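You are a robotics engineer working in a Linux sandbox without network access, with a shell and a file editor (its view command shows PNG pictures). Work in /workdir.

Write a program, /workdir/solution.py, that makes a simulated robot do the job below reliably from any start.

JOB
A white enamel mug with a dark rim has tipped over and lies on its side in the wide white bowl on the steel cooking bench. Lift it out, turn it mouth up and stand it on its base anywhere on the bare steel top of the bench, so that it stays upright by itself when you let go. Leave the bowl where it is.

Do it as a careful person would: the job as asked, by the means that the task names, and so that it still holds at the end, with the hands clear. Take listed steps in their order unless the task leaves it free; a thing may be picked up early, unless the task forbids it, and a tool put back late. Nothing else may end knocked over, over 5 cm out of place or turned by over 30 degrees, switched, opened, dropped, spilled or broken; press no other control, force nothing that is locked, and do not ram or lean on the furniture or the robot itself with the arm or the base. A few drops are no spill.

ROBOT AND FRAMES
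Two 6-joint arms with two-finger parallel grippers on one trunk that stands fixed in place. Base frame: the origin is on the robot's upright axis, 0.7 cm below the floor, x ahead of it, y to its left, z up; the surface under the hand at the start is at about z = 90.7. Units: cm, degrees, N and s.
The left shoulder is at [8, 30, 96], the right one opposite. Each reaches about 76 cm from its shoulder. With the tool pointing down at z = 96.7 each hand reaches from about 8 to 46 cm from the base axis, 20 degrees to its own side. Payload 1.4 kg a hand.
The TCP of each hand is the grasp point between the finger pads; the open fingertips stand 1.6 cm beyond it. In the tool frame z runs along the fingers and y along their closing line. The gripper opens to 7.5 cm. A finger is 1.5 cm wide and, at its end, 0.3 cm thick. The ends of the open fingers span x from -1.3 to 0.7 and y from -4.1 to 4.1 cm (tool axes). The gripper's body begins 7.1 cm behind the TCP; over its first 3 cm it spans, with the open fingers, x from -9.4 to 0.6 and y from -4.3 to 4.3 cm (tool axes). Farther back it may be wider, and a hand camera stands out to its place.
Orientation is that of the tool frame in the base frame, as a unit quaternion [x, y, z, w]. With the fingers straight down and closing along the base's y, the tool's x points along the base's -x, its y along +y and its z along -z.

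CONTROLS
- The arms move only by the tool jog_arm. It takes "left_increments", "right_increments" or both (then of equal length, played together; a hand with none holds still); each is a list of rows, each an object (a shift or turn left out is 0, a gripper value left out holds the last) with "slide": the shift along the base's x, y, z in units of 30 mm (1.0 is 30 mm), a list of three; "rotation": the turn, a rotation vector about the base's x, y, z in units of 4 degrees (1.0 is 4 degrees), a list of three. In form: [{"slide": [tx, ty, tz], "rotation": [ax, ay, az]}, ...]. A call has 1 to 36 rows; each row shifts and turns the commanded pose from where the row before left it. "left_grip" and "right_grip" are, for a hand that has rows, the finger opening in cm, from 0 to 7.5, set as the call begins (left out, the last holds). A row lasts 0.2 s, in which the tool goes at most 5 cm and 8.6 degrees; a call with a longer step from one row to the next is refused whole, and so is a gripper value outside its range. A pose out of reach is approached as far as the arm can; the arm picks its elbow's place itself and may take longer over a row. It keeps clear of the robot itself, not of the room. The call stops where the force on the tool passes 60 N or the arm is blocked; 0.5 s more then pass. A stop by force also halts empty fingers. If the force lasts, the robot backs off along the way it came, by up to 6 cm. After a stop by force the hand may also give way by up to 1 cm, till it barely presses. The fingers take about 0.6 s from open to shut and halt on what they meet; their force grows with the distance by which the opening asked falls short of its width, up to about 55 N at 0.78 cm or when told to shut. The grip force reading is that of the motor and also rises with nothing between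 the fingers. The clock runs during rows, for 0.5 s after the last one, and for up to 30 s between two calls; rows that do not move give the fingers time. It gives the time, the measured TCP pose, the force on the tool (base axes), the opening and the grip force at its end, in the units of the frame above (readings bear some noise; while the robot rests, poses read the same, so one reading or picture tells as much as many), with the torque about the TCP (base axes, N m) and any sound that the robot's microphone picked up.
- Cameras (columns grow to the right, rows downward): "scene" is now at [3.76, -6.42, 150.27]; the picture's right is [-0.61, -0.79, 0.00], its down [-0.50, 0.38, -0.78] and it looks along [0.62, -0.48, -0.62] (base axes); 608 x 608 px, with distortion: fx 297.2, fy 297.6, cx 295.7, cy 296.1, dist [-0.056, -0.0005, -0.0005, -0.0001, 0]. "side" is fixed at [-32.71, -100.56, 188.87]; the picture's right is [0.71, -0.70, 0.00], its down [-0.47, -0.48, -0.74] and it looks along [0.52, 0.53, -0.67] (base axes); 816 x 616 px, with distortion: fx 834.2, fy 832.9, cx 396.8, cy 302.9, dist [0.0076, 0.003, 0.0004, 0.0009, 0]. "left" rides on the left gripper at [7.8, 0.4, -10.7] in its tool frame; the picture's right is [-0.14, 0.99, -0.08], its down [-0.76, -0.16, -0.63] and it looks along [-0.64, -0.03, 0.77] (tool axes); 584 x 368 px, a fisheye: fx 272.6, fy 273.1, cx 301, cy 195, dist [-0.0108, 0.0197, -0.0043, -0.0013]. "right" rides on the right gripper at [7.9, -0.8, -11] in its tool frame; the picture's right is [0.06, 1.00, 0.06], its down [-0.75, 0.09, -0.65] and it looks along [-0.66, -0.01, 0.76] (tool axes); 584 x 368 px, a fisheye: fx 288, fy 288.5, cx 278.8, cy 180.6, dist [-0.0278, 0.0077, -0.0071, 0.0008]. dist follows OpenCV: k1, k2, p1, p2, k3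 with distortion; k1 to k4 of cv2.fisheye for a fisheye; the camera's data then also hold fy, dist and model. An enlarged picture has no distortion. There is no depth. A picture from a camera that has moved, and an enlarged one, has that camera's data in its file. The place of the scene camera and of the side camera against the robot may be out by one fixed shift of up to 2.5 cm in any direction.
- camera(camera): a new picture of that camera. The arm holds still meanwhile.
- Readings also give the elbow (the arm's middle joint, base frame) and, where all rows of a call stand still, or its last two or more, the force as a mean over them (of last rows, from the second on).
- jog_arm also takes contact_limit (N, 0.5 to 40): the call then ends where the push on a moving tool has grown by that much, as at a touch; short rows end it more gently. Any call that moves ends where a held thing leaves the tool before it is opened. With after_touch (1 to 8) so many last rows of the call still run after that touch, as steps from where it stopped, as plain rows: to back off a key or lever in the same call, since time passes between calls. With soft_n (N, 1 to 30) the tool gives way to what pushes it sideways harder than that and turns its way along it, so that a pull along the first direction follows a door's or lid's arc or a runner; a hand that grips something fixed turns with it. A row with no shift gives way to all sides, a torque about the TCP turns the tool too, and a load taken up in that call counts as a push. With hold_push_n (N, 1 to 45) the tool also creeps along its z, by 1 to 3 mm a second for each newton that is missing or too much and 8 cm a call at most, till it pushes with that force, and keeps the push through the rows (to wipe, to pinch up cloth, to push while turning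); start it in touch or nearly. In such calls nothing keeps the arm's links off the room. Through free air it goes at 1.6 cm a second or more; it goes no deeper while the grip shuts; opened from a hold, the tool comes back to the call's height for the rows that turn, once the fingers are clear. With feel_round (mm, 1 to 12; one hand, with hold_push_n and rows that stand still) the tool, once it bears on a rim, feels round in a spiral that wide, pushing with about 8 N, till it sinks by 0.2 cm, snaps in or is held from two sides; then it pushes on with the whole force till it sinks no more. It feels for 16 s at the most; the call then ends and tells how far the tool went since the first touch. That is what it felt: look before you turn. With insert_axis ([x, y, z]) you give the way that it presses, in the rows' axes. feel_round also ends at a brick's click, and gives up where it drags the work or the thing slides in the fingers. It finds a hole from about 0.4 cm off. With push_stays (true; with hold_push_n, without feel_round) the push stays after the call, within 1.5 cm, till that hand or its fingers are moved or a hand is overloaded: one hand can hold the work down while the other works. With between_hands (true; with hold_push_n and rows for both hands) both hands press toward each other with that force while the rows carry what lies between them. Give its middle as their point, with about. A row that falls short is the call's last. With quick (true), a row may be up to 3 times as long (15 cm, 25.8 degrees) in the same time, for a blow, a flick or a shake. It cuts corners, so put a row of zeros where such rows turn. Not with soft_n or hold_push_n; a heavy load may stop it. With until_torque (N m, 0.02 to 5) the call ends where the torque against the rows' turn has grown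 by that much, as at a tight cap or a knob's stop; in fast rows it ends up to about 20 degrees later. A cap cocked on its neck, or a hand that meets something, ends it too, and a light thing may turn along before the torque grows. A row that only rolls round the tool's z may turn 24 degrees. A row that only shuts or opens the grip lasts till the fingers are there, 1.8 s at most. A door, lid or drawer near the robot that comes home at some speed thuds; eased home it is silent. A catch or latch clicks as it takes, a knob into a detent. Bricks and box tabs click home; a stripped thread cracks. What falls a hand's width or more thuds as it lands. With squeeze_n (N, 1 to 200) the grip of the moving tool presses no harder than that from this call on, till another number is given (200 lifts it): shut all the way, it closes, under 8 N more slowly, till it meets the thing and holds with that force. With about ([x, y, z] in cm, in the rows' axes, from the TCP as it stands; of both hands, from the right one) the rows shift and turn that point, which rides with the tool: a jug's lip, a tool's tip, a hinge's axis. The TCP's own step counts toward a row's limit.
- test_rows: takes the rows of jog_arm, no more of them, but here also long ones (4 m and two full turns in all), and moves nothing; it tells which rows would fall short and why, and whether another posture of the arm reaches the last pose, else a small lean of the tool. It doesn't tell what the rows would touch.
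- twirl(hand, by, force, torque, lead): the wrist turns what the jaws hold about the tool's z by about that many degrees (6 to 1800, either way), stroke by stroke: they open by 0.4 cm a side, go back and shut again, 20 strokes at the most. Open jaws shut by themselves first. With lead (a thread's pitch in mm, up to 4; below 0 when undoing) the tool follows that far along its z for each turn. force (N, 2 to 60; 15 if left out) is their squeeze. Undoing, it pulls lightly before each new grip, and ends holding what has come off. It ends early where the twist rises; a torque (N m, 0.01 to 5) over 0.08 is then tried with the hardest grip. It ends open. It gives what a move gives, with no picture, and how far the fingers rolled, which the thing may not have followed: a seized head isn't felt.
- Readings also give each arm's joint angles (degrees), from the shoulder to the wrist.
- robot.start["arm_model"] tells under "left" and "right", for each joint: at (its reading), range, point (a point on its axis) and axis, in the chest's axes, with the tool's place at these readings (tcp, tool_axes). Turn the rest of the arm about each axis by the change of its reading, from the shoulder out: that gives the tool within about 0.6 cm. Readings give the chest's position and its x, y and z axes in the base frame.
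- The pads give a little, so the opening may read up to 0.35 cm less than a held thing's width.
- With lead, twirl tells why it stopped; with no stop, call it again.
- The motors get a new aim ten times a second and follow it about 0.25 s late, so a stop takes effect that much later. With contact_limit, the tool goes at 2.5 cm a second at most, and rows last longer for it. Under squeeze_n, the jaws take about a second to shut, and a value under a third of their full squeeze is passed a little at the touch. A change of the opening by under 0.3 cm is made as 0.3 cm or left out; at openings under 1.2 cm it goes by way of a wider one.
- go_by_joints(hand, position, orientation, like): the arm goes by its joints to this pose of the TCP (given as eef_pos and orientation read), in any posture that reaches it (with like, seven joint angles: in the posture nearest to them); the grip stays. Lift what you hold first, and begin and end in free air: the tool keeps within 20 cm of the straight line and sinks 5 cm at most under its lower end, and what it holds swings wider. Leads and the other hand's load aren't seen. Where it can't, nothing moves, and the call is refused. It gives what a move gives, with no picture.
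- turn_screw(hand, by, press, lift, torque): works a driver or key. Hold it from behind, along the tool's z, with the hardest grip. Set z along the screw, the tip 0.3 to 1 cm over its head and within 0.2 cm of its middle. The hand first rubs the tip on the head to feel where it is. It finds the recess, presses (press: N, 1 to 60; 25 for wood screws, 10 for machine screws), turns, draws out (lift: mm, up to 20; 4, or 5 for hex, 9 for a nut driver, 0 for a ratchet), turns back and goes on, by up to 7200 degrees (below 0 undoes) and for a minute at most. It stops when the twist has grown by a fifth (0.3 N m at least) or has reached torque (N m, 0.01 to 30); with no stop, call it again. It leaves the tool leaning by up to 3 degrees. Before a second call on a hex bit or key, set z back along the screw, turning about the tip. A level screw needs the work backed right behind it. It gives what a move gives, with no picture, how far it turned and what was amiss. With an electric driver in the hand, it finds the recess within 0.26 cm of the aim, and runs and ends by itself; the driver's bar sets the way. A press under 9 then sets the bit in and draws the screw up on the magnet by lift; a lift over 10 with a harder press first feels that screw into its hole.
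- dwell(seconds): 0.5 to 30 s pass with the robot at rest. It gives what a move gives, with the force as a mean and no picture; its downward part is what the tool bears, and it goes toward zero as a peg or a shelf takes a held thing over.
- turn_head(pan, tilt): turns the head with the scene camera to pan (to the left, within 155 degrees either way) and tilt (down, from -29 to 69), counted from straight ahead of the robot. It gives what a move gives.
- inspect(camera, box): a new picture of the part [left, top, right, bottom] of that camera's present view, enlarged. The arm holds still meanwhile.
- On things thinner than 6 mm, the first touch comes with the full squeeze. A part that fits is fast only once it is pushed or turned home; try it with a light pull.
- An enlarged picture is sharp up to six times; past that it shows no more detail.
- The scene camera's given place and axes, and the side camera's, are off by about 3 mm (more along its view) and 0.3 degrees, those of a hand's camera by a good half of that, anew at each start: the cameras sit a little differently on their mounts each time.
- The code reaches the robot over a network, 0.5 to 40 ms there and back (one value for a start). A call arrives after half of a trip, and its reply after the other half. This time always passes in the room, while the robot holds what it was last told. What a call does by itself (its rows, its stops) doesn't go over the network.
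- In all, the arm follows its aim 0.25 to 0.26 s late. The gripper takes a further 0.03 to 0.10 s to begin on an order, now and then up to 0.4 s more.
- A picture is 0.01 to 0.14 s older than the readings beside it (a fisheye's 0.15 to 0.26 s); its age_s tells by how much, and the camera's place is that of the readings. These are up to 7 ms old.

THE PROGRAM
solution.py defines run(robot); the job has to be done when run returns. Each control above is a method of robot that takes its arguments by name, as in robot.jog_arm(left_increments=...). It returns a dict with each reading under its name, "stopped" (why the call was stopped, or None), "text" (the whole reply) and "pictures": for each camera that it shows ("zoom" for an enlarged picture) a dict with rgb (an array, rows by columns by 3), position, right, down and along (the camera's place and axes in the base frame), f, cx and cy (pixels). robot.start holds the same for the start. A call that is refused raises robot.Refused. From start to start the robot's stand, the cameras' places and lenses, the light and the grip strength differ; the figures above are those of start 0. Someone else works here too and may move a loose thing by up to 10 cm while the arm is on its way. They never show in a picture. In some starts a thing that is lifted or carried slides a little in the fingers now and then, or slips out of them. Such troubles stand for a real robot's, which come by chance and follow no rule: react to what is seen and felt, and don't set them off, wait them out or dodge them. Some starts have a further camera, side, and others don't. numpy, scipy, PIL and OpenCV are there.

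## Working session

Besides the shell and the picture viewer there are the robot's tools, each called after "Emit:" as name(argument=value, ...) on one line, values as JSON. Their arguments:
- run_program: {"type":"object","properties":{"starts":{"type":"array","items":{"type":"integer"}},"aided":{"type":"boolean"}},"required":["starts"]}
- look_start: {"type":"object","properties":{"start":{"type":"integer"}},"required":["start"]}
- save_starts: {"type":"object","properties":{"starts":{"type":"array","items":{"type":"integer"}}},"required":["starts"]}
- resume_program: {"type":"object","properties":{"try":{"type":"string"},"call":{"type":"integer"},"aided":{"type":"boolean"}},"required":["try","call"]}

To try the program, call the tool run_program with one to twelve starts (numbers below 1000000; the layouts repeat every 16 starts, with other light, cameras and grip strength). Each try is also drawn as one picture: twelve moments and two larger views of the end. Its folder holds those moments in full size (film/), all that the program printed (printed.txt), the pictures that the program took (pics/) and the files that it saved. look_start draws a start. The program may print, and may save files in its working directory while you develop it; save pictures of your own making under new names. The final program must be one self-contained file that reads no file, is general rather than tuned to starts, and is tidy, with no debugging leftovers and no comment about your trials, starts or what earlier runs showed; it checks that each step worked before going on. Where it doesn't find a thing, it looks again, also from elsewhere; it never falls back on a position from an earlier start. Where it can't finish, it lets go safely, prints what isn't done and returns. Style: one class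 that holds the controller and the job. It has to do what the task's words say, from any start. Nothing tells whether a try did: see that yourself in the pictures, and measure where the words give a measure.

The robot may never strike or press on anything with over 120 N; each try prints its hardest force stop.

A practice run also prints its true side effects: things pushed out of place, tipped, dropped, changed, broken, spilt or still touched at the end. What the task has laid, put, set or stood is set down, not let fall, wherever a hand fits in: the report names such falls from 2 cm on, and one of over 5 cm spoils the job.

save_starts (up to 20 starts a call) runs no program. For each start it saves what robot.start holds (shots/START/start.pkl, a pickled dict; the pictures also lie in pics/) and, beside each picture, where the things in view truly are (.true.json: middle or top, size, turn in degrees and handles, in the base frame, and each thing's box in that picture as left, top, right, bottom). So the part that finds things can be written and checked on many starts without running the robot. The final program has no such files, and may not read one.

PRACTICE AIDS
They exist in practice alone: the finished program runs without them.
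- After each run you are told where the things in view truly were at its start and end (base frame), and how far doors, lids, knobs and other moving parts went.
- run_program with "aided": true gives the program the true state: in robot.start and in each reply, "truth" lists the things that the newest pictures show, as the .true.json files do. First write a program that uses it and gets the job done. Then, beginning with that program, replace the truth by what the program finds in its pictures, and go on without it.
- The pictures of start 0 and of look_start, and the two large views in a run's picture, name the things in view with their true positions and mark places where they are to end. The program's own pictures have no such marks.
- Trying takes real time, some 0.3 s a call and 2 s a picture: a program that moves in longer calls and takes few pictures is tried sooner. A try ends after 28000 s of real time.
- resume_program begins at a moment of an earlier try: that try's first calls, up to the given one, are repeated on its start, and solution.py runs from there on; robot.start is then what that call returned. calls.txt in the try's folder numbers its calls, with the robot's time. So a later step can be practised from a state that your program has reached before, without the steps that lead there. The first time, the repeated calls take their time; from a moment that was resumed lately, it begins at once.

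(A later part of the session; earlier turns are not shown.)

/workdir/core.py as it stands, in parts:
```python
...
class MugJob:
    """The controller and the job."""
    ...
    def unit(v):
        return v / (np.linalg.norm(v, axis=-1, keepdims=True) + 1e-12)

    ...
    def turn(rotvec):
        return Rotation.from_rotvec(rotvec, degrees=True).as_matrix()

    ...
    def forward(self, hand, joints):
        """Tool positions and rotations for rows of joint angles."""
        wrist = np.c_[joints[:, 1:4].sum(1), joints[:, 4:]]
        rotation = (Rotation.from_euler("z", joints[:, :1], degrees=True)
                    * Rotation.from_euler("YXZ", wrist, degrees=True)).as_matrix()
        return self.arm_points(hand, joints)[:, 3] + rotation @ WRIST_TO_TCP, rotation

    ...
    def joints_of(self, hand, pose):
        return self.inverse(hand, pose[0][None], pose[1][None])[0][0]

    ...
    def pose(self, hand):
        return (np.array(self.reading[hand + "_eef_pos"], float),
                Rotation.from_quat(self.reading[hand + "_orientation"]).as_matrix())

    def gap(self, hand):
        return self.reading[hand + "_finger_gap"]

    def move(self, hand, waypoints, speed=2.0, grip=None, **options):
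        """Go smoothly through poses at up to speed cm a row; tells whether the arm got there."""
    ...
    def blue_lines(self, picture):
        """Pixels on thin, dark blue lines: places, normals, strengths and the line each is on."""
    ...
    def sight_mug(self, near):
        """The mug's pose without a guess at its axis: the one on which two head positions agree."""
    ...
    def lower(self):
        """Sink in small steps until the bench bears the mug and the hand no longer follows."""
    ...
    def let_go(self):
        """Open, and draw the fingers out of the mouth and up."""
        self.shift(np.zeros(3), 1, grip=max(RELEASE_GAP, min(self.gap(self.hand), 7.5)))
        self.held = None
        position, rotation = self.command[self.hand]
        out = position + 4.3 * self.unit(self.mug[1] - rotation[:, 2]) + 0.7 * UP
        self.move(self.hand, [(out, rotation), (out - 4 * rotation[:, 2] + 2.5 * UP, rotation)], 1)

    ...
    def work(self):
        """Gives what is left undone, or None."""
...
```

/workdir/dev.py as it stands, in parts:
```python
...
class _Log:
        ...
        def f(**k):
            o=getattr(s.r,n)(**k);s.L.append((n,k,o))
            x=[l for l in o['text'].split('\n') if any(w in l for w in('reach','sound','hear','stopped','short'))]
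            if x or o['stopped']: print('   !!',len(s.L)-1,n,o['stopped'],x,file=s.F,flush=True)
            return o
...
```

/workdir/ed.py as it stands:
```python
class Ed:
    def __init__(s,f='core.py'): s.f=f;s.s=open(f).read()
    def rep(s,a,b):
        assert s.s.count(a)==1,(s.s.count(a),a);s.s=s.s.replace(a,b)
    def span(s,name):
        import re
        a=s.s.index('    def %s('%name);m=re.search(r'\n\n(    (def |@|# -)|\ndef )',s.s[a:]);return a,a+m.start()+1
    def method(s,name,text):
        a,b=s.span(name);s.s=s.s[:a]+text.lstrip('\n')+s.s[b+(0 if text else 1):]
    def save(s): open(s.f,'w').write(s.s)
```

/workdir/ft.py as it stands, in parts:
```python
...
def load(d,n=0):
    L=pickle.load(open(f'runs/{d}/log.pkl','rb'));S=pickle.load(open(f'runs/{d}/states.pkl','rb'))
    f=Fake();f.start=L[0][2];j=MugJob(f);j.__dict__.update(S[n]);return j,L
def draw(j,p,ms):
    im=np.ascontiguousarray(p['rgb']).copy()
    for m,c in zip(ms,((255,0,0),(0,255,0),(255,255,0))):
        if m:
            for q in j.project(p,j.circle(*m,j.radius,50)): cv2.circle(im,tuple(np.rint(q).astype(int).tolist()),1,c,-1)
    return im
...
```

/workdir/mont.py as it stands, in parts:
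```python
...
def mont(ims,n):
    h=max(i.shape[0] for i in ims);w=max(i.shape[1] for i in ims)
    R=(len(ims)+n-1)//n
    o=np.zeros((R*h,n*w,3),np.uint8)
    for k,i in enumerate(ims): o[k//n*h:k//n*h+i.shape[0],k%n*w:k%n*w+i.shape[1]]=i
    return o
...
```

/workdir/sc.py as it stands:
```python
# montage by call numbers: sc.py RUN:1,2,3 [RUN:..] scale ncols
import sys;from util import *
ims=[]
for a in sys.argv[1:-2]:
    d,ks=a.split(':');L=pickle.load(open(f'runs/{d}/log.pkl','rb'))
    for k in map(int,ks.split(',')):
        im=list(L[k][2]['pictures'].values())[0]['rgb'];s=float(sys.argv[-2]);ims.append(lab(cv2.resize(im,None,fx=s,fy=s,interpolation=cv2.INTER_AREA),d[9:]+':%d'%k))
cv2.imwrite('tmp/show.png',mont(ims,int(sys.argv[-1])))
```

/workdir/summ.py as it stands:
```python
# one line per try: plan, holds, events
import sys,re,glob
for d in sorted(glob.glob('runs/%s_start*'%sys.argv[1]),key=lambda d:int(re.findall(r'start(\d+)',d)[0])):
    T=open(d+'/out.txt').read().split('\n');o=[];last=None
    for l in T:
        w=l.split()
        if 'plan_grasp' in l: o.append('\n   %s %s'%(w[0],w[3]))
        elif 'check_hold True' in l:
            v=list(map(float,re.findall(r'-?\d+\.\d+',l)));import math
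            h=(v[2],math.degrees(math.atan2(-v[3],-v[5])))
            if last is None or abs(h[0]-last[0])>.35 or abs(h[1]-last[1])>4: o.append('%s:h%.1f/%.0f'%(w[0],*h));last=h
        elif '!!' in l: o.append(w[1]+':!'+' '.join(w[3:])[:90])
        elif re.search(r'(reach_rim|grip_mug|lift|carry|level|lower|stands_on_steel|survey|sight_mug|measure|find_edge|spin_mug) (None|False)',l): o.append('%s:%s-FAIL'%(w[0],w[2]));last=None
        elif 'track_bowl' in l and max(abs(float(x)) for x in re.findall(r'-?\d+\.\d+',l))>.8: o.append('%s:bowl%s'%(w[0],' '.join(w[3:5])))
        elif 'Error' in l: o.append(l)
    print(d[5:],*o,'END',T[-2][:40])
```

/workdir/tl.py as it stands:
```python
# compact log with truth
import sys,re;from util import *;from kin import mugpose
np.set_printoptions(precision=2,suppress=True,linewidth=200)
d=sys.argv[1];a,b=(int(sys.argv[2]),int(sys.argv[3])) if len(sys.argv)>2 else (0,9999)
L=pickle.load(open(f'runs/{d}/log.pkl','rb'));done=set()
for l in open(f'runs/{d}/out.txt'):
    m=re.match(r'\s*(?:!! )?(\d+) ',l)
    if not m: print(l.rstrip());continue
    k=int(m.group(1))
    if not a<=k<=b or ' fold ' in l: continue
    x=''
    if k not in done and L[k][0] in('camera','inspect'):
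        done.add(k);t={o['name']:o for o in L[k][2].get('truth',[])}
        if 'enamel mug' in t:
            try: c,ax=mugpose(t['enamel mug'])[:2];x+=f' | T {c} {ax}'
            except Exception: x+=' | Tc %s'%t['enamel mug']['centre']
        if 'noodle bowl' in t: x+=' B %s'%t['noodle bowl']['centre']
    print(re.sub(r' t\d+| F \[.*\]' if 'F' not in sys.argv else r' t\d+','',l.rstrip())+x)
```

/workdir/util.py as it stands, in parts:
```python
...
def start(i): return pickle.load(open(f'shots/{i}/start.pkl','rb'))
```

Emit:
run_program(starts=[16,17,18,19,20,21,22,23,24,25,26,27], aided=true)

```text
start 16: the program ran to its end; ended at 149 s after 129 calls; force stops 0; side effects: none; picture: runs/014_start16/film.png
truly, at the start (base frame, cm): enamel mug middle [52.0, -42.2, 96.4], turned 41.0 degrees; cooking bench top top [56.6, -61.6, 90.7], turned -139.0 degrees; dish cloth middle [42.3, -75.8, 90.8], its own corners [[44.0, -53.7, 90.8], [21.1, -73.4, 90.9], [40.6, -96.8, 90.8], [63.4, -77.0, 90.8]], 100% lying open; noodle bowl middle [50.7, -42.9, 95.0], turned -48.0 degrees; cooking bench drawer middle [46.3, -49.9, 76.8], slid to 0.0 (shut 0.0, open 49.5); moringa sprig middle [48.0, 68.1, 94.0], turned -48.0 degrees; moringa sprig middle [46.4, 71.7, 94.5], turned -48.0 degrees; arm of the folding stand middle [37.1, 72.2, 82.1], turned to 108.6 degrees (shut 0.0, open 130.0); grey folding stand middle [32.2, 71.3, 77.7], turned -80.0 degrees; moringa sprig middle [51.2, 71.9, 96.0], turned -48.0 degrees; moringa sprig middle [50.1, 72.4, 99.5], turned -48.0 degrees
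truly, at the end (base frame, cm): enamel mug middle [33.1, -54.7, 94.6], turned -34.0 degrees; cooking bench top top [56.6, -61.6, 90.7], turned -139.0 degrees; noodle bowl middle [51.3, -43.6, 95.0], turned -49.0 degrees
truly, parts that move: cooking bench drawer slides from 0 (shut) to 495 (open) mm: 0 at the start, 0 to 0 on the way, 0 at the end; arm of the folding stand turns from 0 (shut) to 130 (open) degrees: 108.6 at the start, 108.6 to 108.6 on the way, 108.6 at the end; right hot plate heat dial turns from 210 (shut) to 0 (open) degrees: 210 at the start, 210 to 210 on the way, 210 at the end; left hot plate heat dial turns from 210 (shut) to 0 (open) degrees: 210 at the start, 210 to 210 on the way, 210 at the end; kettle switch turns from 0 (shut) to 14 (open) degrees: 0 at the start, 0 to 0 on the way, 0 at the end; kettle lid turns from 0 (shut) to 82 (open) degrees: -0 at the start, -0 to -0 on the way, -0 at the end
The mug stands upright on the bare steel.

start 17: the program ran to its end; ended at 154 s after 144 calls; force stops 0; side effects: none; picture: runs/014_start17/film.png
truly, at the start (base frame, cm): enamel mug middle [64.8, 18.5, 95.8], turned 111.0 degrees; cooking bench top top [83.4, 10.2, 90.0], turned -89.0 degrees; noodle bowl middle [65.0, 17.0, 94.3], turned 19.0 degrees; right hot plate heat dial middle [70.5, 36.5, 94.4], turned to 210.0 degrees (shut 210.0, open 0.0); cooking bench drawer middle [67.8, 10.0, 76.1], slid to 0.0 (shut 0.0, open 49.5); left hot plate heat dial middle [70.2, 59.5, 94.4], turned to 210.0 degrees (shut 210.0, open 0.0)
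truly, at the end (base frame, cm): enamel mug middle [59.9, 38.4, 93.9], turned -162.0 degrees; cooking bench top top [83.4, 10.2, 90.0], turned -89.0 degrees; noodle bowl middle [66.4, 16.9, 94.3], turned 24.0 degrees
truly, parts that move: right hot plate heat dial turns from 210 (shut) to 0 (open) degrees: 210 at the start, 210 to 210 on the way, 210 at the end; cooking bench drawer slides from 0 (shut) to 495 (open) mm: 0 at the start, 0 to 0 on the way, 0 at the end; left hot plate heat dial turns from 210 (shut) to 0 (open) degrees: 210 at the start, 210 to 210 on the way, 210 at the end
The mug stands upright on the bare steel.

start 18: the program ran to its end; ended at 149 s after 135 calls; force stops 0; side effects: none; picture: runs/014_start18/film.png
truly, at the start (base frame, cm): enamel mug middle [61.6, 8.8, 95.8], turned 103.0 degrees; cooking bench top top [80.5, -1.3, 90.4], turned -92.0 degrees; right hot plate heat dial middle [68.7, 25.6, 94.8], turned to 210.0 degrees (shut 210.0, open 0.0); noodle bowl middle [61.6, 7.4, 94.7], turned 15.0 degrees; left hot plate heat dial middle [69.4, 48.5, 94.8], turned to 210.0 degrees (shut 210.0, open 0.0); cooking bench drawer middle [64.8, -0.8, 76.5], slid to 0.0 (shut 0.0, open 49.5); dish cloth middle [81.1, -21.4, 90.5], its own corners [[66.1, -5.1, 90.5], [64.9, -35.3, 90.6], [95.2, -37.1, 90.5], [96.3, -6.8, 90.5]], 100% lying open; hot plate middle [83.1, 36.6, 94.7], turned -92.0 degrees
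truly, at the end (base frame, cm): enamel mug middle [59.3, 29.6, 94.1], turned 177.0 degrees; cooking bench top top [80.5, -1.3, 90.4], turned -92.0 degrees; noodle bowl middle [62.1, 7.8, 94.7], turned 14.0 degrees
truly, parts that move: right hot plate heat dial turns from 210 (shut) to 0 (open) degrees: 210 at the start, 210 to 210 on the way, 210 at the end; left hot plate heat dial turns from 210 (shut) to 0 (open) degrees: 210 at the start, 210 to 210 on the way, 210 at the end; cooking bench drawer slides from 0 (shut) to 495 (open) mm: 0 at the start, 0 to 0 on the way, 0 at the end
The mug stands upright on the bare steel.

start 19: the program ran to its end; ended at 155 s after 146 calls; force stops 0; side effects: none; picture: runs/014_start19/film.png
truly, at the start (base frame, cm): enamel mug middle [71.1, 9.2, 96.7], turned 84.0 degrees; cooking bench top top [88.6, -1.7, 90.7], turned -96.0 degrees; noodle bowl middle [70.7, 7.7, 94.9], turned -5.0 degrees; right hot plate heat dial middle [78.7, 25.9, 95.0], turned to 210.0 degrees (shut 210.0, open 0.0)
truly, at the end (base frame, cm): enamel mug middle [67.1, 29.1, 94.7], turned -117.0 degrees; cooking bench top top [88.6, -1.7, 90.7], turned -96.0 degrees
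truly, parts that move: right hot plate heat dial turns from 210 (shut) to 0 (open) degrees: 210 at the start, 210 to 210 on the way, 210 at the end; cooking bench drawer slides from 0 (shut) to 495 (open) mm: 0 at the start, 0 to 0 on the way, 0 at the end; left hot plate heat dial turns from 210 (shut) to 0 (open) degrees: 210 at the start, 210 to 210 on the way, 210 at the end
The mug stands upright on the bare steel.

start 20: the program ran to its end; ended at 150 s after 134 calls; force stops 0; side effects: none; picture: runs/014_start20/film.png
truly, at the start (base frame, cm): enamel mug middle [62.5, 18.0, 95.1], turned 96.0 degrees; cooking bench top top [81.4, 11.9, 89.1], turned -83.0 degrees; noodle bowl middle [62.4, 16.5, 93.4], turned 6.0 degrees; right hot plate heat dial middle [65.8, 36.7, 93.5], turned to 210.0 degrees (shut 210.0, open 0.0); cooking bench drawer middle [65.9, 10.0, 75.2], slid to 0.0 (shut 0.0, open 49.5); left hot plate heat dial middle [63.1, 59.5, 93.5], turned to 210.0 degrees (shut 210.0, open 0.0); hot plate middle [78.5, 49.8, 93.4], turned -83.0 degrees
truly, at the end (base frame, cm): enamel mug middle [54.2, 36.9, 93.1], turned -157.0 degrees; cooking bench top top [81.4, 11.9, 89.1], turned -83.0 degrees; noodle bowl middle [62.3, 16.2, 93.4], turned 8.0 degrees
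truly, parts that move: right hot plate heat dial turns from 210 (shut) to 0 (open) degrees: 210 at the start, 210 to 210 on the way, 210 at the end; cooking bench drawer slides from 0 (shut) to 495 (open) mm: 0 at the start, 0 to 0 on the way, 0 at the end; left hot plate heat dial turns from 210 (shut) to 0 (open) degrees: 210 at the start, 210 to 210 on the way, 210 at the end
The mug stands upright on the bare steel.

start 21: the program ran to its end; ended at 80 s after 71 calls; force stops 0; side effects: enamel mug was dropped, not set down; picture: runs/014_start21/film.png
truly, at the start (base frame, cm): enamel mug middle [36.2, 56.7, 97.0], turned 157.0 degrees; cooking bench top top [53.6, 64.4, 90.8], turned -40.0 degrees; right hot plate heat dial middle [25.3, 71.9, 95.2], turned to 210.0 degrees (shut 210.0, open 0.0); noodle bowl middle [37.4, 55.8, 95.1], turned 66.0 degrees; left hot plate heat dial middle [7.7, 86.8, 95.2], turned to 210.0 degrees (shut 210.0, open 0.0); cooking bench drawer middle [43.5, 52.5, 76.9], slid to 0.0 (shut 0.0, open 49.5); hot plate middle [25.6, 90.1, 95.1], turned -40.0 degrees; saucepan middle [9.0, 99.5, 104.2], turned 170.0 degrees
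truly, at the end (base frame, cm): 
truly, parts that move: right hot plate heat dial turns from 210 (shut) to 0 (open) degrees: 210 at the start, 210 to 210 on the way, 210 at the end; left hot plate heat dial turns from 210 (shut) to 0 (open) degrees: 210 at the start, 210 to 210 on the way, 210 at the end; cooking bench drawer slides from 0 (shut) to 495 (open) mm: 0 at the start, 0 to 0 on the way, 0 at the end
Not done: the mug does not stand on the bare steel.

start 22: the program ran to its end; ended at 153 s after 134 calls; force stops 0; side effects: none; picture: runs/014_start22/film.png
truly, at the start (base frame, cm): enamel mug middle [62.6, 10.2, 96.6], turned 92.0 degrees; cooking bench top top [79.8, 0.4, 90.7], turned -96.0 degrees; right hot plate heat dial middle [69.9, 28.0, 95.0], turned to 210.0 degrees (shut 210.0, open 0.0); noodle bowl middle [62.4, 8.6, 94.9], turned 0.0 degrees; left hot plate heat dial middle [72.2, 50.9, 95.0], turned to 210.0 degrees (shut 210.0, open 0.0); cooking bench drawer middle [64.2, 1.9, 76.7], slid to 0.0 (shut 0.0, open 49.5); dish cloth middle [79.0, -19.7, 90.8], its own corners [[65.2, -2.5, 90.8], [61.8, -32.4, 90.9], [92.0, -36.3, 90.8], [95.2, -6.2, 90.8]], 100% lying open; kettle switch middle [78.2, -50.5, 94.5], turned to 0.0 degrees (shut 0.0, open 14.0)
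truly, at the end (base frame, cm): enamel mug middle [58.5, 29.9, 94.7], turned -178.0 degrees; cooking bench top top [79.8, 0.4, 90.7], turned -96.0 degrees; noodle bowl middle [62.8, 8.0, 94.9], turned -5.0 degrees
truly, parts that move: right hot plate heat dial turns from 210 (shut) to 0 (open) degrees: 210 at the start, 210 to 210 on the way, 210 at the end; left hot plate heat dial turns from 210 (shut) to 0 (open) degrees: 210 at the start, 210 to 210 on the way, 210 at the end; cooking bench drawer slides from 0 (shut) to 495 (open) mm: 0 at the start, 0 to 0 on the way, 0 at the end; kettle switch turns from 0 (shut) to 14 (open) degrees: 0 at the start, 0 to 0 on the way, 0 at the end
The mug stands upright on the bare steel.

start 23: the program ran to its end; ended at 83 s after 73 calls; force stops 0; side effects: enamel mug was dropped, not set down; picture: runs/014_start23/film.png
truly, at the start (base frame, cm): enamel mug middle [35.0, 59.3, 96.3], turned 134.0 degrees; cooking bench top top [54.0, 64.9, 90.8], turned -46.0 degrees; noodle bowl middle [35.6, 58.1, 95.1], turned 45.0 degrees; right hot plate heat dial middle [26.4, 75.0, 95.2], turned to 210.0 degrees (shut 210.0, open 0.0); cooking bench drawer middle [42.8, 53.9, 76.9], slid to 0.0 (shut 0.0, open 49.5); left hot plate heat dial middle [10.3, 91.4, 95.2], turned to 210.0 degrees (shut 210.0, open 0.0); hot plate middle [28.5, 93.1, 95.1], turned -46.0 degrees
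truly, at the end (base frame, cm): enamel mug middle [49.3, 27.8, 94.6], turned -172.0 degrees; cooking bench top top [54.0, 64.9, 90.8], turned -46.0 degrees
truly, parts that move: right hot plate heat dial turns from 210 (shut) to 0 (open) degrees: 210 at the start, 210 to 210 on the way, 210 at the end; cooking bench drawer slides from 0 (shut) to 495 (open) mm: 0 at the start, 0 to 0 on the way, 0 at the end; left hot plate heat dial turns from 210 (shut) to 0 (open) degrees: 210 at the start, 210 to 210 on the way, 210 at the end
Not done: the mug does not stand on the bare steel.

start 24: the program ran to its end; ended at 189 s after 166 calls; force stops 0; side effects: none; picture: runs/014_start24/film.png
truly, at the start (base frame, cm): enamel mug middle [62.2, 14.5, 96.1], turned 79.0 degrees; cooking bench top top [80.4, 6.4, 90.6], turned -87.0 degrees; right hot plate heat dial middle [66.5, 32.2, 94.9], turned to 210.0 degrees (shut 210.0, open 0.0); noodle bowl middle [61.6, 13.2, 94.9], turned -13.0 degrees; left hot plate heat dial middle [65.3, 55.1, 94.9], turned to 210.0 degrees (shut 210.0, open 0.0); cooking bench drawer middle [64.8, 5.5, 76.7], slid to 0.0 (shut 0.0, open 49.5); hot plate middle [80.0, 44.4, 94.9], turned -87.0 degrees
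truly, at the end (base frame, cm): enamel mug middle [59.0, 35.6, 94.4], turned 59.0 degrees; cooking bench top top [80.4, 6.4, 90.6], turned -87.0 degrees; noodle bowl middle [62.0, 12.2, 94.9], turned -12.0 degrees; right hot plate heat dial middle [66.5, 32.2, 94.9], turned to 210.0 degrees (shut 210.0, open 0.0)
truly, parts that move: right hot plate heat dial turns from 210 (shut) to 0 (open) degrees: 210 at the start, 210 to 210 on the way, 210 at the end; left hot plate heat dial turns from 210 (shut) to 0 (open) degrees: 210 at the start, 210 to 210 on the way, 210 at the end; cooking bench drawer slides from 0 (shut) to 495 (open) mm: 0 at the start, 0 to 0 on the way, 0 at the end
The mug stands upright on the bare steel.

start 25: the program ran to its end; ended at 144 s after 130 calls; force stops 0; side effects: none; picture: runs/014_start25/film.png
truly, at the start (base frame, cm): enamel mug middle [50.5, -40.5, 96.9], turned 42.0 degrees; cooking bench top top [56.5, -59.4, 90.4], turned -137.0 degrees; dish cloth middle [42.7, -74.0, 90.5], its own corners [[43.7, -51.9, 90.5], [21.4, -72.3, 90.6], [41.6, -95.1, 90.5], [63.8, -74.6, 90.5]], 100% lying open; noodle bowl middle [49.2, -41.8, 94.6], turned -44.0 degrees; cooking bench drawer middle [45.8, -48.0, 76.4], slid to 0.0 (shut 0.0, open 49.5); kettle switch middle [21.9, -96.6, 94.2], turned to 0.0 degrees (shut 0.0, open 14.0)
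truly, at the end (base frame, cm): enamel mug middle [31.2, -52.2, 94.6], turned 14.0 degrees; cooking bench top top [56.5, -59.4, 90.4], turned -137.0 degrees; noodle bowl middle [50.0, -42.4, 94.6], turned -29.0 degrees
truly, parts that move: cooking bench drawer slides from 0 (shut) to 495 (open) mm: 0 at the start, 0 to 0 on the way, 0 at the end; kettle switch turns from 0 (shut) to 14 (open) degrees: 0 at the start, 0 to 0 on the way, 0 at the end; right hot plate heat dial turns from 210 (shut) to 0 (open) degrees: 210 at the start, 210 to 210 on the way, 210 at the end; left hot plate heat dial turns from 210 (shut) to 0 (open) degrees: 210 at the start, 210 to 210 on the way, 210 at the end; kettle lid turns from 0 (shut) to 82 (open) degrees: -0 at the start, -0 to -0 on the way, -0 at the end
The mug stands upright on the bare steel.

start 26: the program ran to its end; ended at 86 s after 73 calls; force stops 0; side effects: enamel mug was dropped, not set down; picture: runs/014_start26/film.png
truly, at the start (base frame, cm): enamel mug middle [27.5, 60.9, 94.7], turned 136.0 degrees; cooking bench top top [45.8, 68.5, 89.1], turned -39.0 degrees; right hot plate heat dial middle [17.3, 75.6, 93.4], turned to 210.0 degrees (shut 210.0, open 0.0); noodle bowl middle [28.3, 59.7, 93.3], turned 51.0 degrees; left hot plate heat dial middle [-0.5, 90.1, 93.4], turned to 210.0 degrees (shut 210.0, open 0.0); hot plate middle [17.3, 93.8, 93.3], turned -39.0 degrees; cooking bench drawer middle [35.9, 56.4, 75.1], slid to 0.0 (shut 0.0, open 49.5); saucepan middle [0.6, 102.8, 102.5], turned 171.0 degrees; saucepan lid middle [8.8, 101.5, 109.1], turned 171.0 degrees
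truly, at the end (base frame, cm): enamel mug middle [71.9, 79.8, 2.4], turned -31.0 degrees; cooking bench top top [45.8, 68.5, 89.1], turned -39.0 degrees
truly, parts that move: right hot plate heat dial turns from 210 (shut) to 0 (open) degrees: 210 at the start, 210 to 210 on the way, 210 at the end; left hot plate heat dial turns from 210 (shut) to 0 (open) degrees: 210 at the start, 210 to 210 on the way, 210 at the end; cooking bench drawer slides from 0 (shut) to 495 (open) mm: 0 at the start, 0 to 0 on the way, 0 at the end
Not done: the mug does not stand on the bare steel.

start 27: the program ran to its end; ended at 84 s after 70 calls; force stops 0; side effects: enamel mug was dropped, not set down; picture: runs/014_start27/film.png
truly, at the start (base frame, cm): enamel mug middle [62.0, 18.6, 95.7], turned 83.0 degrees; cooking bench top top [80.6, 8.7, 89.1], turned -90.0 degrees; noodle bowl middle [61.7, 17.1, 93.4], turned 3.0 degrees; right hot plate heat dial middle [68.1, 35.2, 93.4], turned to 210.0 degrees (shut 210.0, open 0.0); cooking bench drawer middle [65.0, 8.7, 75.2], slid to 0.0 (shut 0.0, open 49.5); left hot plate heat dial middle [68.2, 58.2, 93.4], turned to 210.0 degrees (shut 210.0, open 0.0)
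truly, at the end (base frame, cm): enamel mug middle [55.3, 42.1, 92.8], turned 137.0 degrees; cooking bench top top [80.6, 8.7, 89.1], turned -90.0 degrees; noodle bowl middle [62.1, 16.1, 93.4], turned 3.0 degrees
truly, parts that move: right hot plate heat dial turns from 210 (shut) to 0 (open) degrees: 210 at the start, 210 to 210 on the way, 210 at the end; cooking bench drawer slides from 0 (shut) to 495 (open) mm: 0 at the start, 0 to 0 on the way, 0 at the end; left hot plate heat dial turns from 210 (shut) to 0 (open) degrees: 210 at the start, 210 to 210 on the way, 210 at the end
Not done: the mug does not stand on the bare steel.
```

```bash
cd /workdir && python3 summ.py 014 | sed 's/ END.*//; s/\[.A held[^]]*\]//; s/[0-9]*:sight_mug-FAIL/s/g' | cut -c1-220
```

```text
014_start16 
   22 (right,(15,-1,30,24,2.00)) 34:h-1.2/35 0:!carry 12 32 45:carry-FAIL 
   65 (right,(-70,-1,37,12,2.00)) 75:h-1.5/40 85:h-1.2/39
014_start17 
   22 (left,(-15,1,44,30,2.00)) 36:h-1.4/46 
   72 (left,(15,1,44,0,2.00)) 88:h-1.9/43 95:bowl[1.50 0.00
014_start18 
   22 (left,(-15,1,37,30,2.00)) 36:h-1.7/41 38:h-1.5/50 0:!carry 20 36 48:carry-FAIL 
   68 (left,(110,1,37,18,1.20)) 80:h-0.8/40
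014_start19 
   22 (left,(0,1,50,12,2.00)) 40:reach_rim-FAIL 
   60 (left,(-15,1,44,6,1.20)) 76:h-1.0/41 0:!carry 17 36 89:h-0.7/34
014_start20 
   22 (left,(-15,1,37,18,2.00)) 32:h-1.5/47 
   68 (left,(0,1,30,6,2.00)) 80:h-1.7/33
014_start21 
   22 (left,(-15,1,30,18,2.00)) 34:h-1.8/38 36:h-0.2/22 0:!carry 17 31 45:carry-FAIL 47:!None ['left hand out of reach, approached as far as the arm can: row 9 (row 9: joint 4 at  
   71 None 71:stands_on_steel-FAIL
014_start22 
   22 (left,(-15,1,44,12,2.00)) 32:h-1.3/53 0:!carry 15 36 44:carry-FAIL 
   64 (left,(30,1,37,42,2.00)) 78:h-1.7/37 80:h-1.3/27 85:bowl[0.00 -1.00 86:h-0.8/29 116:!None ['left hand out of reach, approached as far as the arm can: row 14 (row 14: joint 4 a
014_start23 
   22 (left,(0,1,20,30,2.00)) 36:h-1.6/23 0:!carry 15 31 47:carry-FAIL 49:!None ['left hand out of reach, approached as far as the arm can: row 15 (row 15: joint 4 a 
   73 None 73:stands_on_steel-FAIL
014_start24 
   22 (left,(0,1,37,30,2.00)) 34:h-1.4/50 35:!stopped in row 13 (left hand): the held thing left the tool; the commanded pose is now the 35:lift-FAIL 37:!None ["left hand out of reach, approached as far as the arm can: r
   55 (left,(180,-1,30,30,2.00)) 65:h-1.1/42 73:h-0.5/43 0:!carry 11 25 76:carry-FAIL 78:!None ['left hand out of reach, approached as far as the arm can: row 12 (row 12: joint 4 a 
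   96 (left,(155,1,37,24,2.00)) 106:h-1.4/45 114:h-1.0/42 122:h-0.8/38
014_start25 
   22 (right,(0,-1,30,6,2.00)) 34:h-1.9/33 36:h-1.2/30 0:!carry 16 34 45:carry-FAIL 
   65 (right,(-70,-1,30,0,2.00)) 75:h-2.0/32
014_start26 
   22 (left,(0,-1,30,30,2.00)) 36:h-1.9/35 0:!carry 16 30 47:!None ['heard: thud'] 47:carry-FAIL 
   73 None 73:stands_on_steel-FAIL
014_start27 
   22 (left,(0,1,44,6,2.00)) 34:h-1.6/47 0:!carry 18 33 44:!None ['heard: thud'] 45:carry-FAIL 
   70 None 70:stands_on_steel-FAIL
```

```bash
cd /workdir && for s in 21 23 26 27; do grep "survey True" runs/014_start$s/out.txt | tail -1 | cut -c1-170; python3 tl.py 014_start$s 60 99 | grep -o "| T.*" | tail -1; done; python3 tl.py 014_start19 23 42 | grep -v "follow" | cut -c1-150; grep -h "out of reach" runs/014_start2[123]/out.txt | cut -c1-250; python3 sc.py 014_start21:71 014_start23:73 014_start26:73 014_start27:70 0.6 2
```

```text
71 t80 survey True mug ([4.20 54.90 124.24],[0.00 0.01 -1.00]) r 4.43 bowl ([36.44 55.98 91.21],9.54) edge ([27.76 45.11 91.21],[0.65 0.76 0.00]) cpu 2.0
73 t83 survey True mug ([11.22 51.87 126.27],[0.00 0.01 -1.00]) r 4.02 bowl ([36.52 58.67 91.05],9.52) edge ([26.88 49.54 91.05],[0.72 0.70 0.00]) cpu 1.6
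| T [50.79 28.01 90.85] [ 0. -0. -1.]
73 t86 survey True mug ([-0.72 53.08 125.32],[-0.00 -0.01 -1.00]) r 4.03 bowl ([28.12 60.35 90.27],9.46) edge ([19.22 50.41 90.27],[0.64 0.77 0.00]) cpu 1.8
| T [68.93 77.21  3.3 ] [-0.5  -0.87  0.03]
70 t84 survey True mug ([60.79 45.43 94.18],[0.68 0.73 -0.02]) r 4.71 bowl ([63.95 16.85 90.13],9.38) edge ([51.00 17.75 90.13],[1.00 0.01 0.00]) cpu 1.7
| T [59.28 44.27 93.83] [0.67 0.74 0.03] B [62.1, 16.1, 93.4]
23 move True at [63.00 11.50 108.18] err [-0.49 -0.14 -0.14] q [-15  26  75  18  26  84] gap 7.52 gf 0
24 track ([67.30 7.54 95.42],[-0.90 0.10 0.43]) | T [67.21  7.82 97.92] [-0.93  0.05  0.36] B [70.7, 7.7, 94.9]
25 move True at [67.18 7.51 101.55] err [-0.05 -0.21 0.68] q [-12  46  60  17  46  85] gap 3.80 gf 0
26 track ([67.68 8.32 96.61],[-0.90 0.12 0.43]) | T [67.21  7.82 97.92] [-0.93  0.05  0.36] B [70.7, 7.7, 94.9]
27 move True at [68.97 7.06 100.30] err [-0.08 -0.17 0.42] q [-12  54  47  25  46  86] gap 3.80 gf 0
28 track None | T [67.21  7.82 97.92] [-0.93  0.05  0.36] B [70.7, 7.7, 94.9]
29 move True at [68.68 7.27 99.52] err [0.17 0.03 -1.08] q [-12  53  49  24  47  86] gap 3.80 gf 0
30 track None | T [67.21  7.82 97.92] [-0.93  0.05  0.36] B [70.7, 7.7, 94.9]
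31 move True at [68.46 6.93 100.73] err [0.10 -0.09 -1.37] q [-12  52  48  25  47  86] gap 3.80 gf 0
32 track None | T [67.21  7.82 97.92] [-0.93  0.05  0.36] B [70.7, 7.7, 94.9]
33 move True at [69.76 6.20 102.05] err [-0.14 -0.15 0.55] q [-13  57  38  28  46  86] gap 3.80 gf 0
34 track None | T [67.47  6.71 98.16] [-0.9  -0.21  0.39] B [70.7, 7.7, 94.9]
35 move True at [70.00 6.64 101.14] err [-0.14 -0.50 1.27] q [-12  58  37  28  47  86] gap 3.80 gf 0
36 track None | T [67.21  7.59 97.87] [-0.94 -0.    0.34] B [70.7, 7.7, 94.9]
37 move True at [70.24 7.13 99.92] err [-0.06 -0.32 0.77] q [-12  60  36  29  47  87] gap 3.80 gf 0
38 track None | T [67.24  7.82 97.91] [-0.94  0.05  0.34] B [70.7, 7.7, 94.9]
39 move True at [70.10 7.07 98.94] err [0.22 0.20 -0.72] q [-12  59  38  28  46  86] gap 3.80 gf 0
40 track None | T [67.24  7.82 97.91] [-0.94  0.05  0.34] B [70.7, 7.7, 94.9]
40 reach_rim False
41 move True at [70.10 7.07 98.91] err [0.22 0.20 -0.75] q [-12  59  38  28  46  86] gap 3.80 gf 0
42 move True at [65.19 12.19 104.91] err [0.17 -0.15 -1.35] q [-8 41 56 32 50 90] gap 3.80 gf 0
42 let_go None
   !! 47 jog_arm None ['left hand out of reach, approached as far as the arm can: row 9 (row 9: joint 4 at its end (1 is at the shoulder); short by 0.5 cm and 0.0 degrees)']
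   !! 116 jog_arm None ['left hand out of reach, approached as far as the arm can: row 14 (row 14: joint 4 at its end (1 is at the shoulder); short by 0.6 cm and 0.0 degrees)']
   !! 49 jog_arm None ['left hand out of reach, approached as far as the arm can: row 15 (row 15: joint 4 at its end (1 is at the shoulder); short by 0.4 cm and 0.0 degrees)']
```

View /workdir/tmp/show.png

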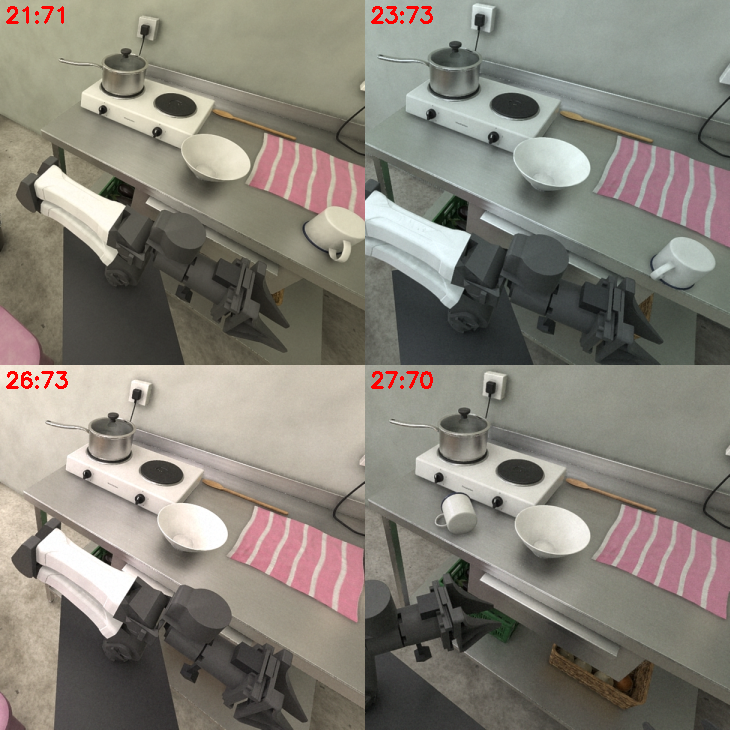

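```bash
cd /workdir && python3 tl.py 014_start19 26 41 | grep "follow" | cut -c1-150; cat > v4.py <<'E'
from ft import *
import re
d=sys.argv[1];j,L=load(d);ims=[]
for l in open(f'runs/{d}/out.txt'):
    w=l.split()
    if w[2]=='follow' and w[0] in sys.argv[2].split(',') and w[3]!='None':
        v=np.array(list(map(float,re.findall(r'-?\d+\.\d+',l))));p=list(L[int(w[0])][2]['pictures'].values())[0]
        im=draw(j,p,[None,(v[:3],j.unit(v[3:6]))]);px,n,s,_=j.blue_lines(p)
        for q,x in zip(px,s): im[int(q[1]),int(q[0])]=(255,0,0) if x>.4*s.max() else (255,255,0)
        ims.append(lab(im[:300,60:460].copy(),w[0]))
cv2.imwrite('tmp/show.png',mont(ims,3))
E
python3 v4.py 014_start19 26,28,30,32,34,38
```

```text
26 follow ([67.69 7.93 96.54],[-0.90 0.13 0.43])
28 follow ([67.06 8.01 97.03],[-0.89 0.13 0.44])
30 follow ([67.13 8.00 97.04],[-0.88 0.14 0.45])
32 follow ([67.14 7.97 97.19],[-0.89 0.13 0.44])
34 follow ([66.90 8.04 97.42],[-0.90 -0.07 0.42])
36 follow ([67.00 8.07 97.51],[-0.89 -0.04 0.45])
38 follow ([67.05 8.05 97.29],[-0.92 0.07 0.38])
40 follow ([67.06 8.08 97.42],[-0.91 0.09 0.40])
```

View /workdir/tmp/show.png

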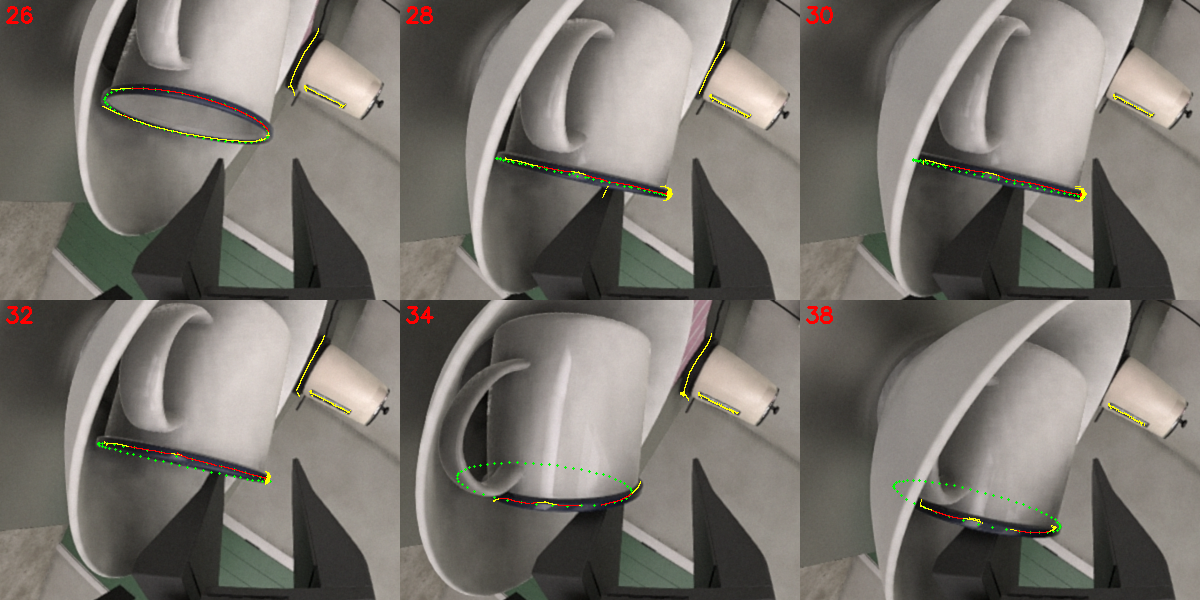

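```bash
cd /workdir && cat > v5.py <<'E'
import glob,pickle,numpy as np
from multiprocessing import Pool
from core import *
np.set_printoptions(precision=2,suppress=True,linewidth=200)
class Fake: pass
def one(d):
    L=pickle.load(open(d+'/log.pkl','rb'));r=Fake();r.start=L[0][2];j=MugJob(r);out=[]
    for k,(n,a,o) in enumerate(L):
        if n!='jog_arm': continue
        h='left' if 'left_increments' in a else 'right';p,R=j.command[h];c0=j.joints_of(h,(p,R));q0=j.joints_of(h,j.pose(h))
        for row in a[h+'_increments']: p=p+3*np.array(row.get('slide',[0,0,0]));R=j.turn(4*np.array(row.get('rotation',[0,0,0.])))@R
        j.reading.update(o)
        if o['stopped'] or 'out of reach' in o['text']: break
        j.command[h]=p,R
        out.append((d[5:],k,a.get(h+'_grip'),j.gap(h),c0,q0,j.joints_of(h,(p,R)),j.joints_of(h,j.pose(h)),h))
    return out
if __name__=='__main__':
    R=sum(Pool(8).map(one,sorted(glob.glob('runs/009*')+glob.glob('runs/01[034]*'))),[]);pickle.dump(R,open('tmp/lags.pkl','wb'))
    S=[x for x in R if x[2]==3.8];print(len(S))
    dq=np.array([x[7]-x[5] for x in S]);lag=np.array([x[6]-x[7] for x in S])
    for a,b in((-99,-5),(-5,-2),(-2,-1),(-1,-.3),(-.3,.3),(.3,1),(1,2),(2,5),(5,99)):
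        print(a,b,' '.join('%4d %5.2f %4.2f |'%((m:=(dq[:,i]>a)&(dq[:,i]<=b)).sum(),np.median(lag[m,i]) if m.any() else 0,lag[m,i].std() if m.any() else 0) for i in range(6)))
    for x in S:
        if x[0]=='014_start19' and x[1]<41: print(x[1],x[7]-x[5],x[6]-x[7])
E
python3 v5.py
```

```text
256
-99 -5    6 -0.16 0.08 |    0  0.00 0.00 |   23 -0.69 0.67 |   67 -0.49 0.42 |    1 -0.41 0.00 |    2 -0.25 0.32 |
-5 -2   25 -0.26 0.07 |    0  0.00 0.00 |   47 -0.62 0.33 |   40 -0.39 0.44 |   14 -0.38 0.21 |   13 -0.31 0.18 |
-2 -1   16 -0.18 0.10 |    4 -0.61 0.35 |   29 -0.54 0.44 |   25 -0.32 0.39 |   18 -0.29 0.24 |   15 -0.26 0.12 |
-1 -0.3   49 -0.16 0.14 |    7 -1.04 0.54 |   30 -0.56 0.51 |   39 -0.25 0.56 |   35 -0.27 0.18 |   48 -0.31 0.21 |
-0.3 0.3   78  0.03 0.19 |   51  0.36 0.80 |   34  0.03 0.57 |   40 -0.07 0.59 |   81  0.01 0.30 |   92 -0.01 0.29 |
0.3 1   37  0.21 0.12 |   27  0.46 0.18 |   15  0.51 0.60 |   24  0.31 0.85 |   49  0.21 0.23 |   41  0.23 0.18 |
1 2   25  0.18 0.10 |   22  0.56 0.30 |   16  0.10 0.35 |    8  0.29 1.16 |   23  0.33 0.20 |   20  0.28 0.18 |
2 5   15  0.12 0.16 |   83  0.66 0.22 |   29  0.14 0.58 |   11  0.83 0.65 |   14  0.39 0.20 |   21  0.29 0.25 |
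5 99    5  0.34 0.08 |   62  0.58 0.31 |   33  0.43 0.27 |    2  0.64 0.23 |   21  0.45 0.19 |    4  0.18 0.33 |
25 [  2.49  19.03 -14.94  -1.58  20.07   1.06] [0.23 0.54 0.02 0.29 0.18 0.19]
27 [  0.1    8.24 -13.52   7.93   0.68   1.58] [ 0.26  0.64 -0.5   0.41  0.46  0.22]
29 [ 0.25 -0.45  2.07 -0.68  0.57  0.16] [-0.02 -1.04  0.01  0.27  0.17  0.02]
31 [-0.34 -0.87 -0.61  0.64 -0.04 -0.27] [ 0.03 -1.31  0.15 -0.06 -0.11  0.08]
33 [-0.47  4.51 -9.88  3.06 -0.46 -0.31] [ 0.08  0.28  0.43 -0.37 -0.32  0.08]
35 [ 0.46  1.1  -0.65  0.59  0.24  0.44] [ 0.41  0.55  0.94 -0.21 -0.15  0.23]
37 [ 0.53  1.65 -1.32  1.16  0.36  0.24] [ 0.19  0.05  1.08 -0.4  -0.37  0.14]
39 [-0.17 -0.27  2.08 -1.   -0.46 -0.15] [-0.31 -1.69  2.08 -1.31 -0.5  -0.21]
```

```bash
cd /workdir && cat > v6.py <<'E'
from v5 import *
R=pickle.load(open('tmp/lags.pkl','rb'));r=Fake();r.start=pickle.load(open('shots/0/start.pkl','rb'));j=MugJob(r)
S=[x for x in R if x[2]==3.8 and x[0]!='009_start24']
P=np.array([.2,.6,.3,.45,.33,.27]);M=np.array([-.22,-1.0,-.6,-.4,-.33,-.28])
def ev(name,f,S):
    E=[]
    for x in S:
        c0,q0,c1,q1=x[4:8];h=x[8];fk=lambda q:j.forward(h,q[None])[0][0]
        E.append(fk(c1)-fk(q1)-(fk(c0)-fk(q0)) if f is None else fk(c1)-fk(q1+f(c0-q0,q1-q0)))
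    n=np.linalg.norm(E,axis=1);print(name,np.mean(E,0),np.percentile(n,[50,75,90,97]))
for T in ([x for x in S if np.abs(x[7]-x[5]).max()>=3],[x for x in S if np.abs(x[7]-x[5]).max()<3]):
    print(len(T))
    ev('now',None,T);ev('joint',lambda l,d:l,T)
    ev('med',lambda l,d:np.where(d>.1,P,np.where(d<-.1,M,l)),T)
    for k in(.7,1): ev('max%s'%k,lambda l,d:np.where(d>.1,np.maximum(l,k*P),np.where(d<-.1,np.minimum(l,k*M),l)),T)
    ev('blend',lambda l,d:l+(np.where(d>0,P,M)-l)*np.clip(np.abs(d)/.5,0,1)*(l*d<0),T)
    ev('blend2',lambda l,d:l+(np.where(d>0,np.maximum(l,P),np.minimum(l,M))-l)*np.clip(np.abs(d)/.5,0,1),T)
    ev('blend3',lambda l,d:l+(np.where(d>0,P,M)-l)*np.clip(np.abs(d)/.5,0,.7),T)
E
python3 v6.py
```

```text
160
now [ 0.03 -0.01 -0.1 ] [0.38 0.55 0.7  0.93]
joint [ 0.05 -0.01 -0.07] [0.39 0.53 0.71 0.93]
med [ 0.02  0.02 -0.02] [0.2  0.3  0.48 0.72]
max0.7 [ 0.02  0.01 -0.02] [0.21 0.33 0.53 0.69]
max1 [-0.01  0.02  0.01] [0.21 0.37 0.54 0.75]
blend [ 0.02  0.02 -0.05] [0.22 0.36 0.56 0.83]
blend2 [-0.    0.03  0.01] [0.2  0.35 0.53 0.72]
blend3 [ 0.03  0.01 -0.03] [0.2  0.28 0.43 0.66]
96
now [-0.08  0.    0.08] [0.31 0.49 0.91 1.54]
joint [-0.07  0.    0.08] [0.31 0.48 0.92 1.53]
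med [-0.06 -0.   -0.15] [0.32 0.5  1.26 2.35]
max0.7 [-0.06  0.01 -0.01] [0.3  0.47 0.84 1.45]
max1 [-0.06  0.01 -0.04] [0.32 0.49 1.01 1.53]
blend [-0.06 -0.    0.02] [0.26 0.4  0.82 1.4 ]
blend2 [-0.07  0.    0.01] [0.27 0.44 0.83 1.41]
blend3 [-0.07 -0.   -0.06] [0.26 0.45 0.89 1.8 ]
```

```bash
cd /workdir && python3 - <<'E'
from ed import Ed
e=Ed()
e.rep('''RAISED = [-50.0, 125.0, 30.0]
''','''RAISED = [-50.0, 125.0, 30.0]
LAG_FORTH = np.array([0.2, 0.55, 0.25, 0.35, 0.3, 0.25])    # by friction, each joint trails its command
LAG_BACK = -np.array([0.2, 0.85, 0.5, 0.35, 0.3, 0.25])
''')
e.method('steer','''
    def steer(self, target, speed, **options):
        """Bring the working hand's measured pose to the target, allowing for each joint's lag."""
        now, aim, command = (self.joints_of(self.hand, pose)
                             for pose in (self.pose(self.hand), target, self.command[self.hand]))
        lag = command - now
        moving = np.where(aim > now, np.maximum(lag, LAG_FORTH), np.minimum(lag, LAG_BACK))
        lag += (moving - lag) * np.minimum(np.abs(aim - now) / 0.5, 1)
        return self.move(self.hand, list(zip(*self.forward(self.hand, (aim + lag)[None]))), speed, **options)
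''')
e.rep('''            mug = self.sight_mug(rims[0][0][0]) if rims else None
''','''            middles = [middle for (middle, _), _ in rims if abs(middle[2] - self.bench_z - 6) < 11]
            mug = self.sight_mug(middles[0]) if middles else None
''')
e.method('run','''
    def run(self):
        try:
            undone = self.work()
        except (self.robot.Refused, ValueError) as error:
            undone = f"standing the mug on the steel, since a step failed ({error})"
            if self.held:
                self.lower()
                self.let_go()
        print(f"Not done: {undone}." if undone else "The mug stands upright on the bare steel.")
''')
e.save()
E
tail -22 core.py; cat core.py dev.py > solution.py
```

```text
            if plan is None:
                return None if self.stands_on_steel() else "the mug does not stand on the bare steel"
            self.hand, grasp = plan
            gripped = self.reach_rim(grasp) and self.grip_mug(grasp)
            if not gripped:
                missed.append((self.hand, *grasp[:2]))
            placed = gripped and self.stand_mug(may_regrip=attempt < 3)
            self.let_go()

    def run(self):
        try:
            undone = self.work()
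        except (self.robot.Refused, ValueError) as error:
            undone = f"standing the mug on the steel, since a step failed ({error})"
            if self.held:
                self.lower()
                self.let_go()
        print(f"Not done: {undone}." if undone else "The mug stands upright on the bare steel.")


def run(robot):
    MugJob(robot).run()
```

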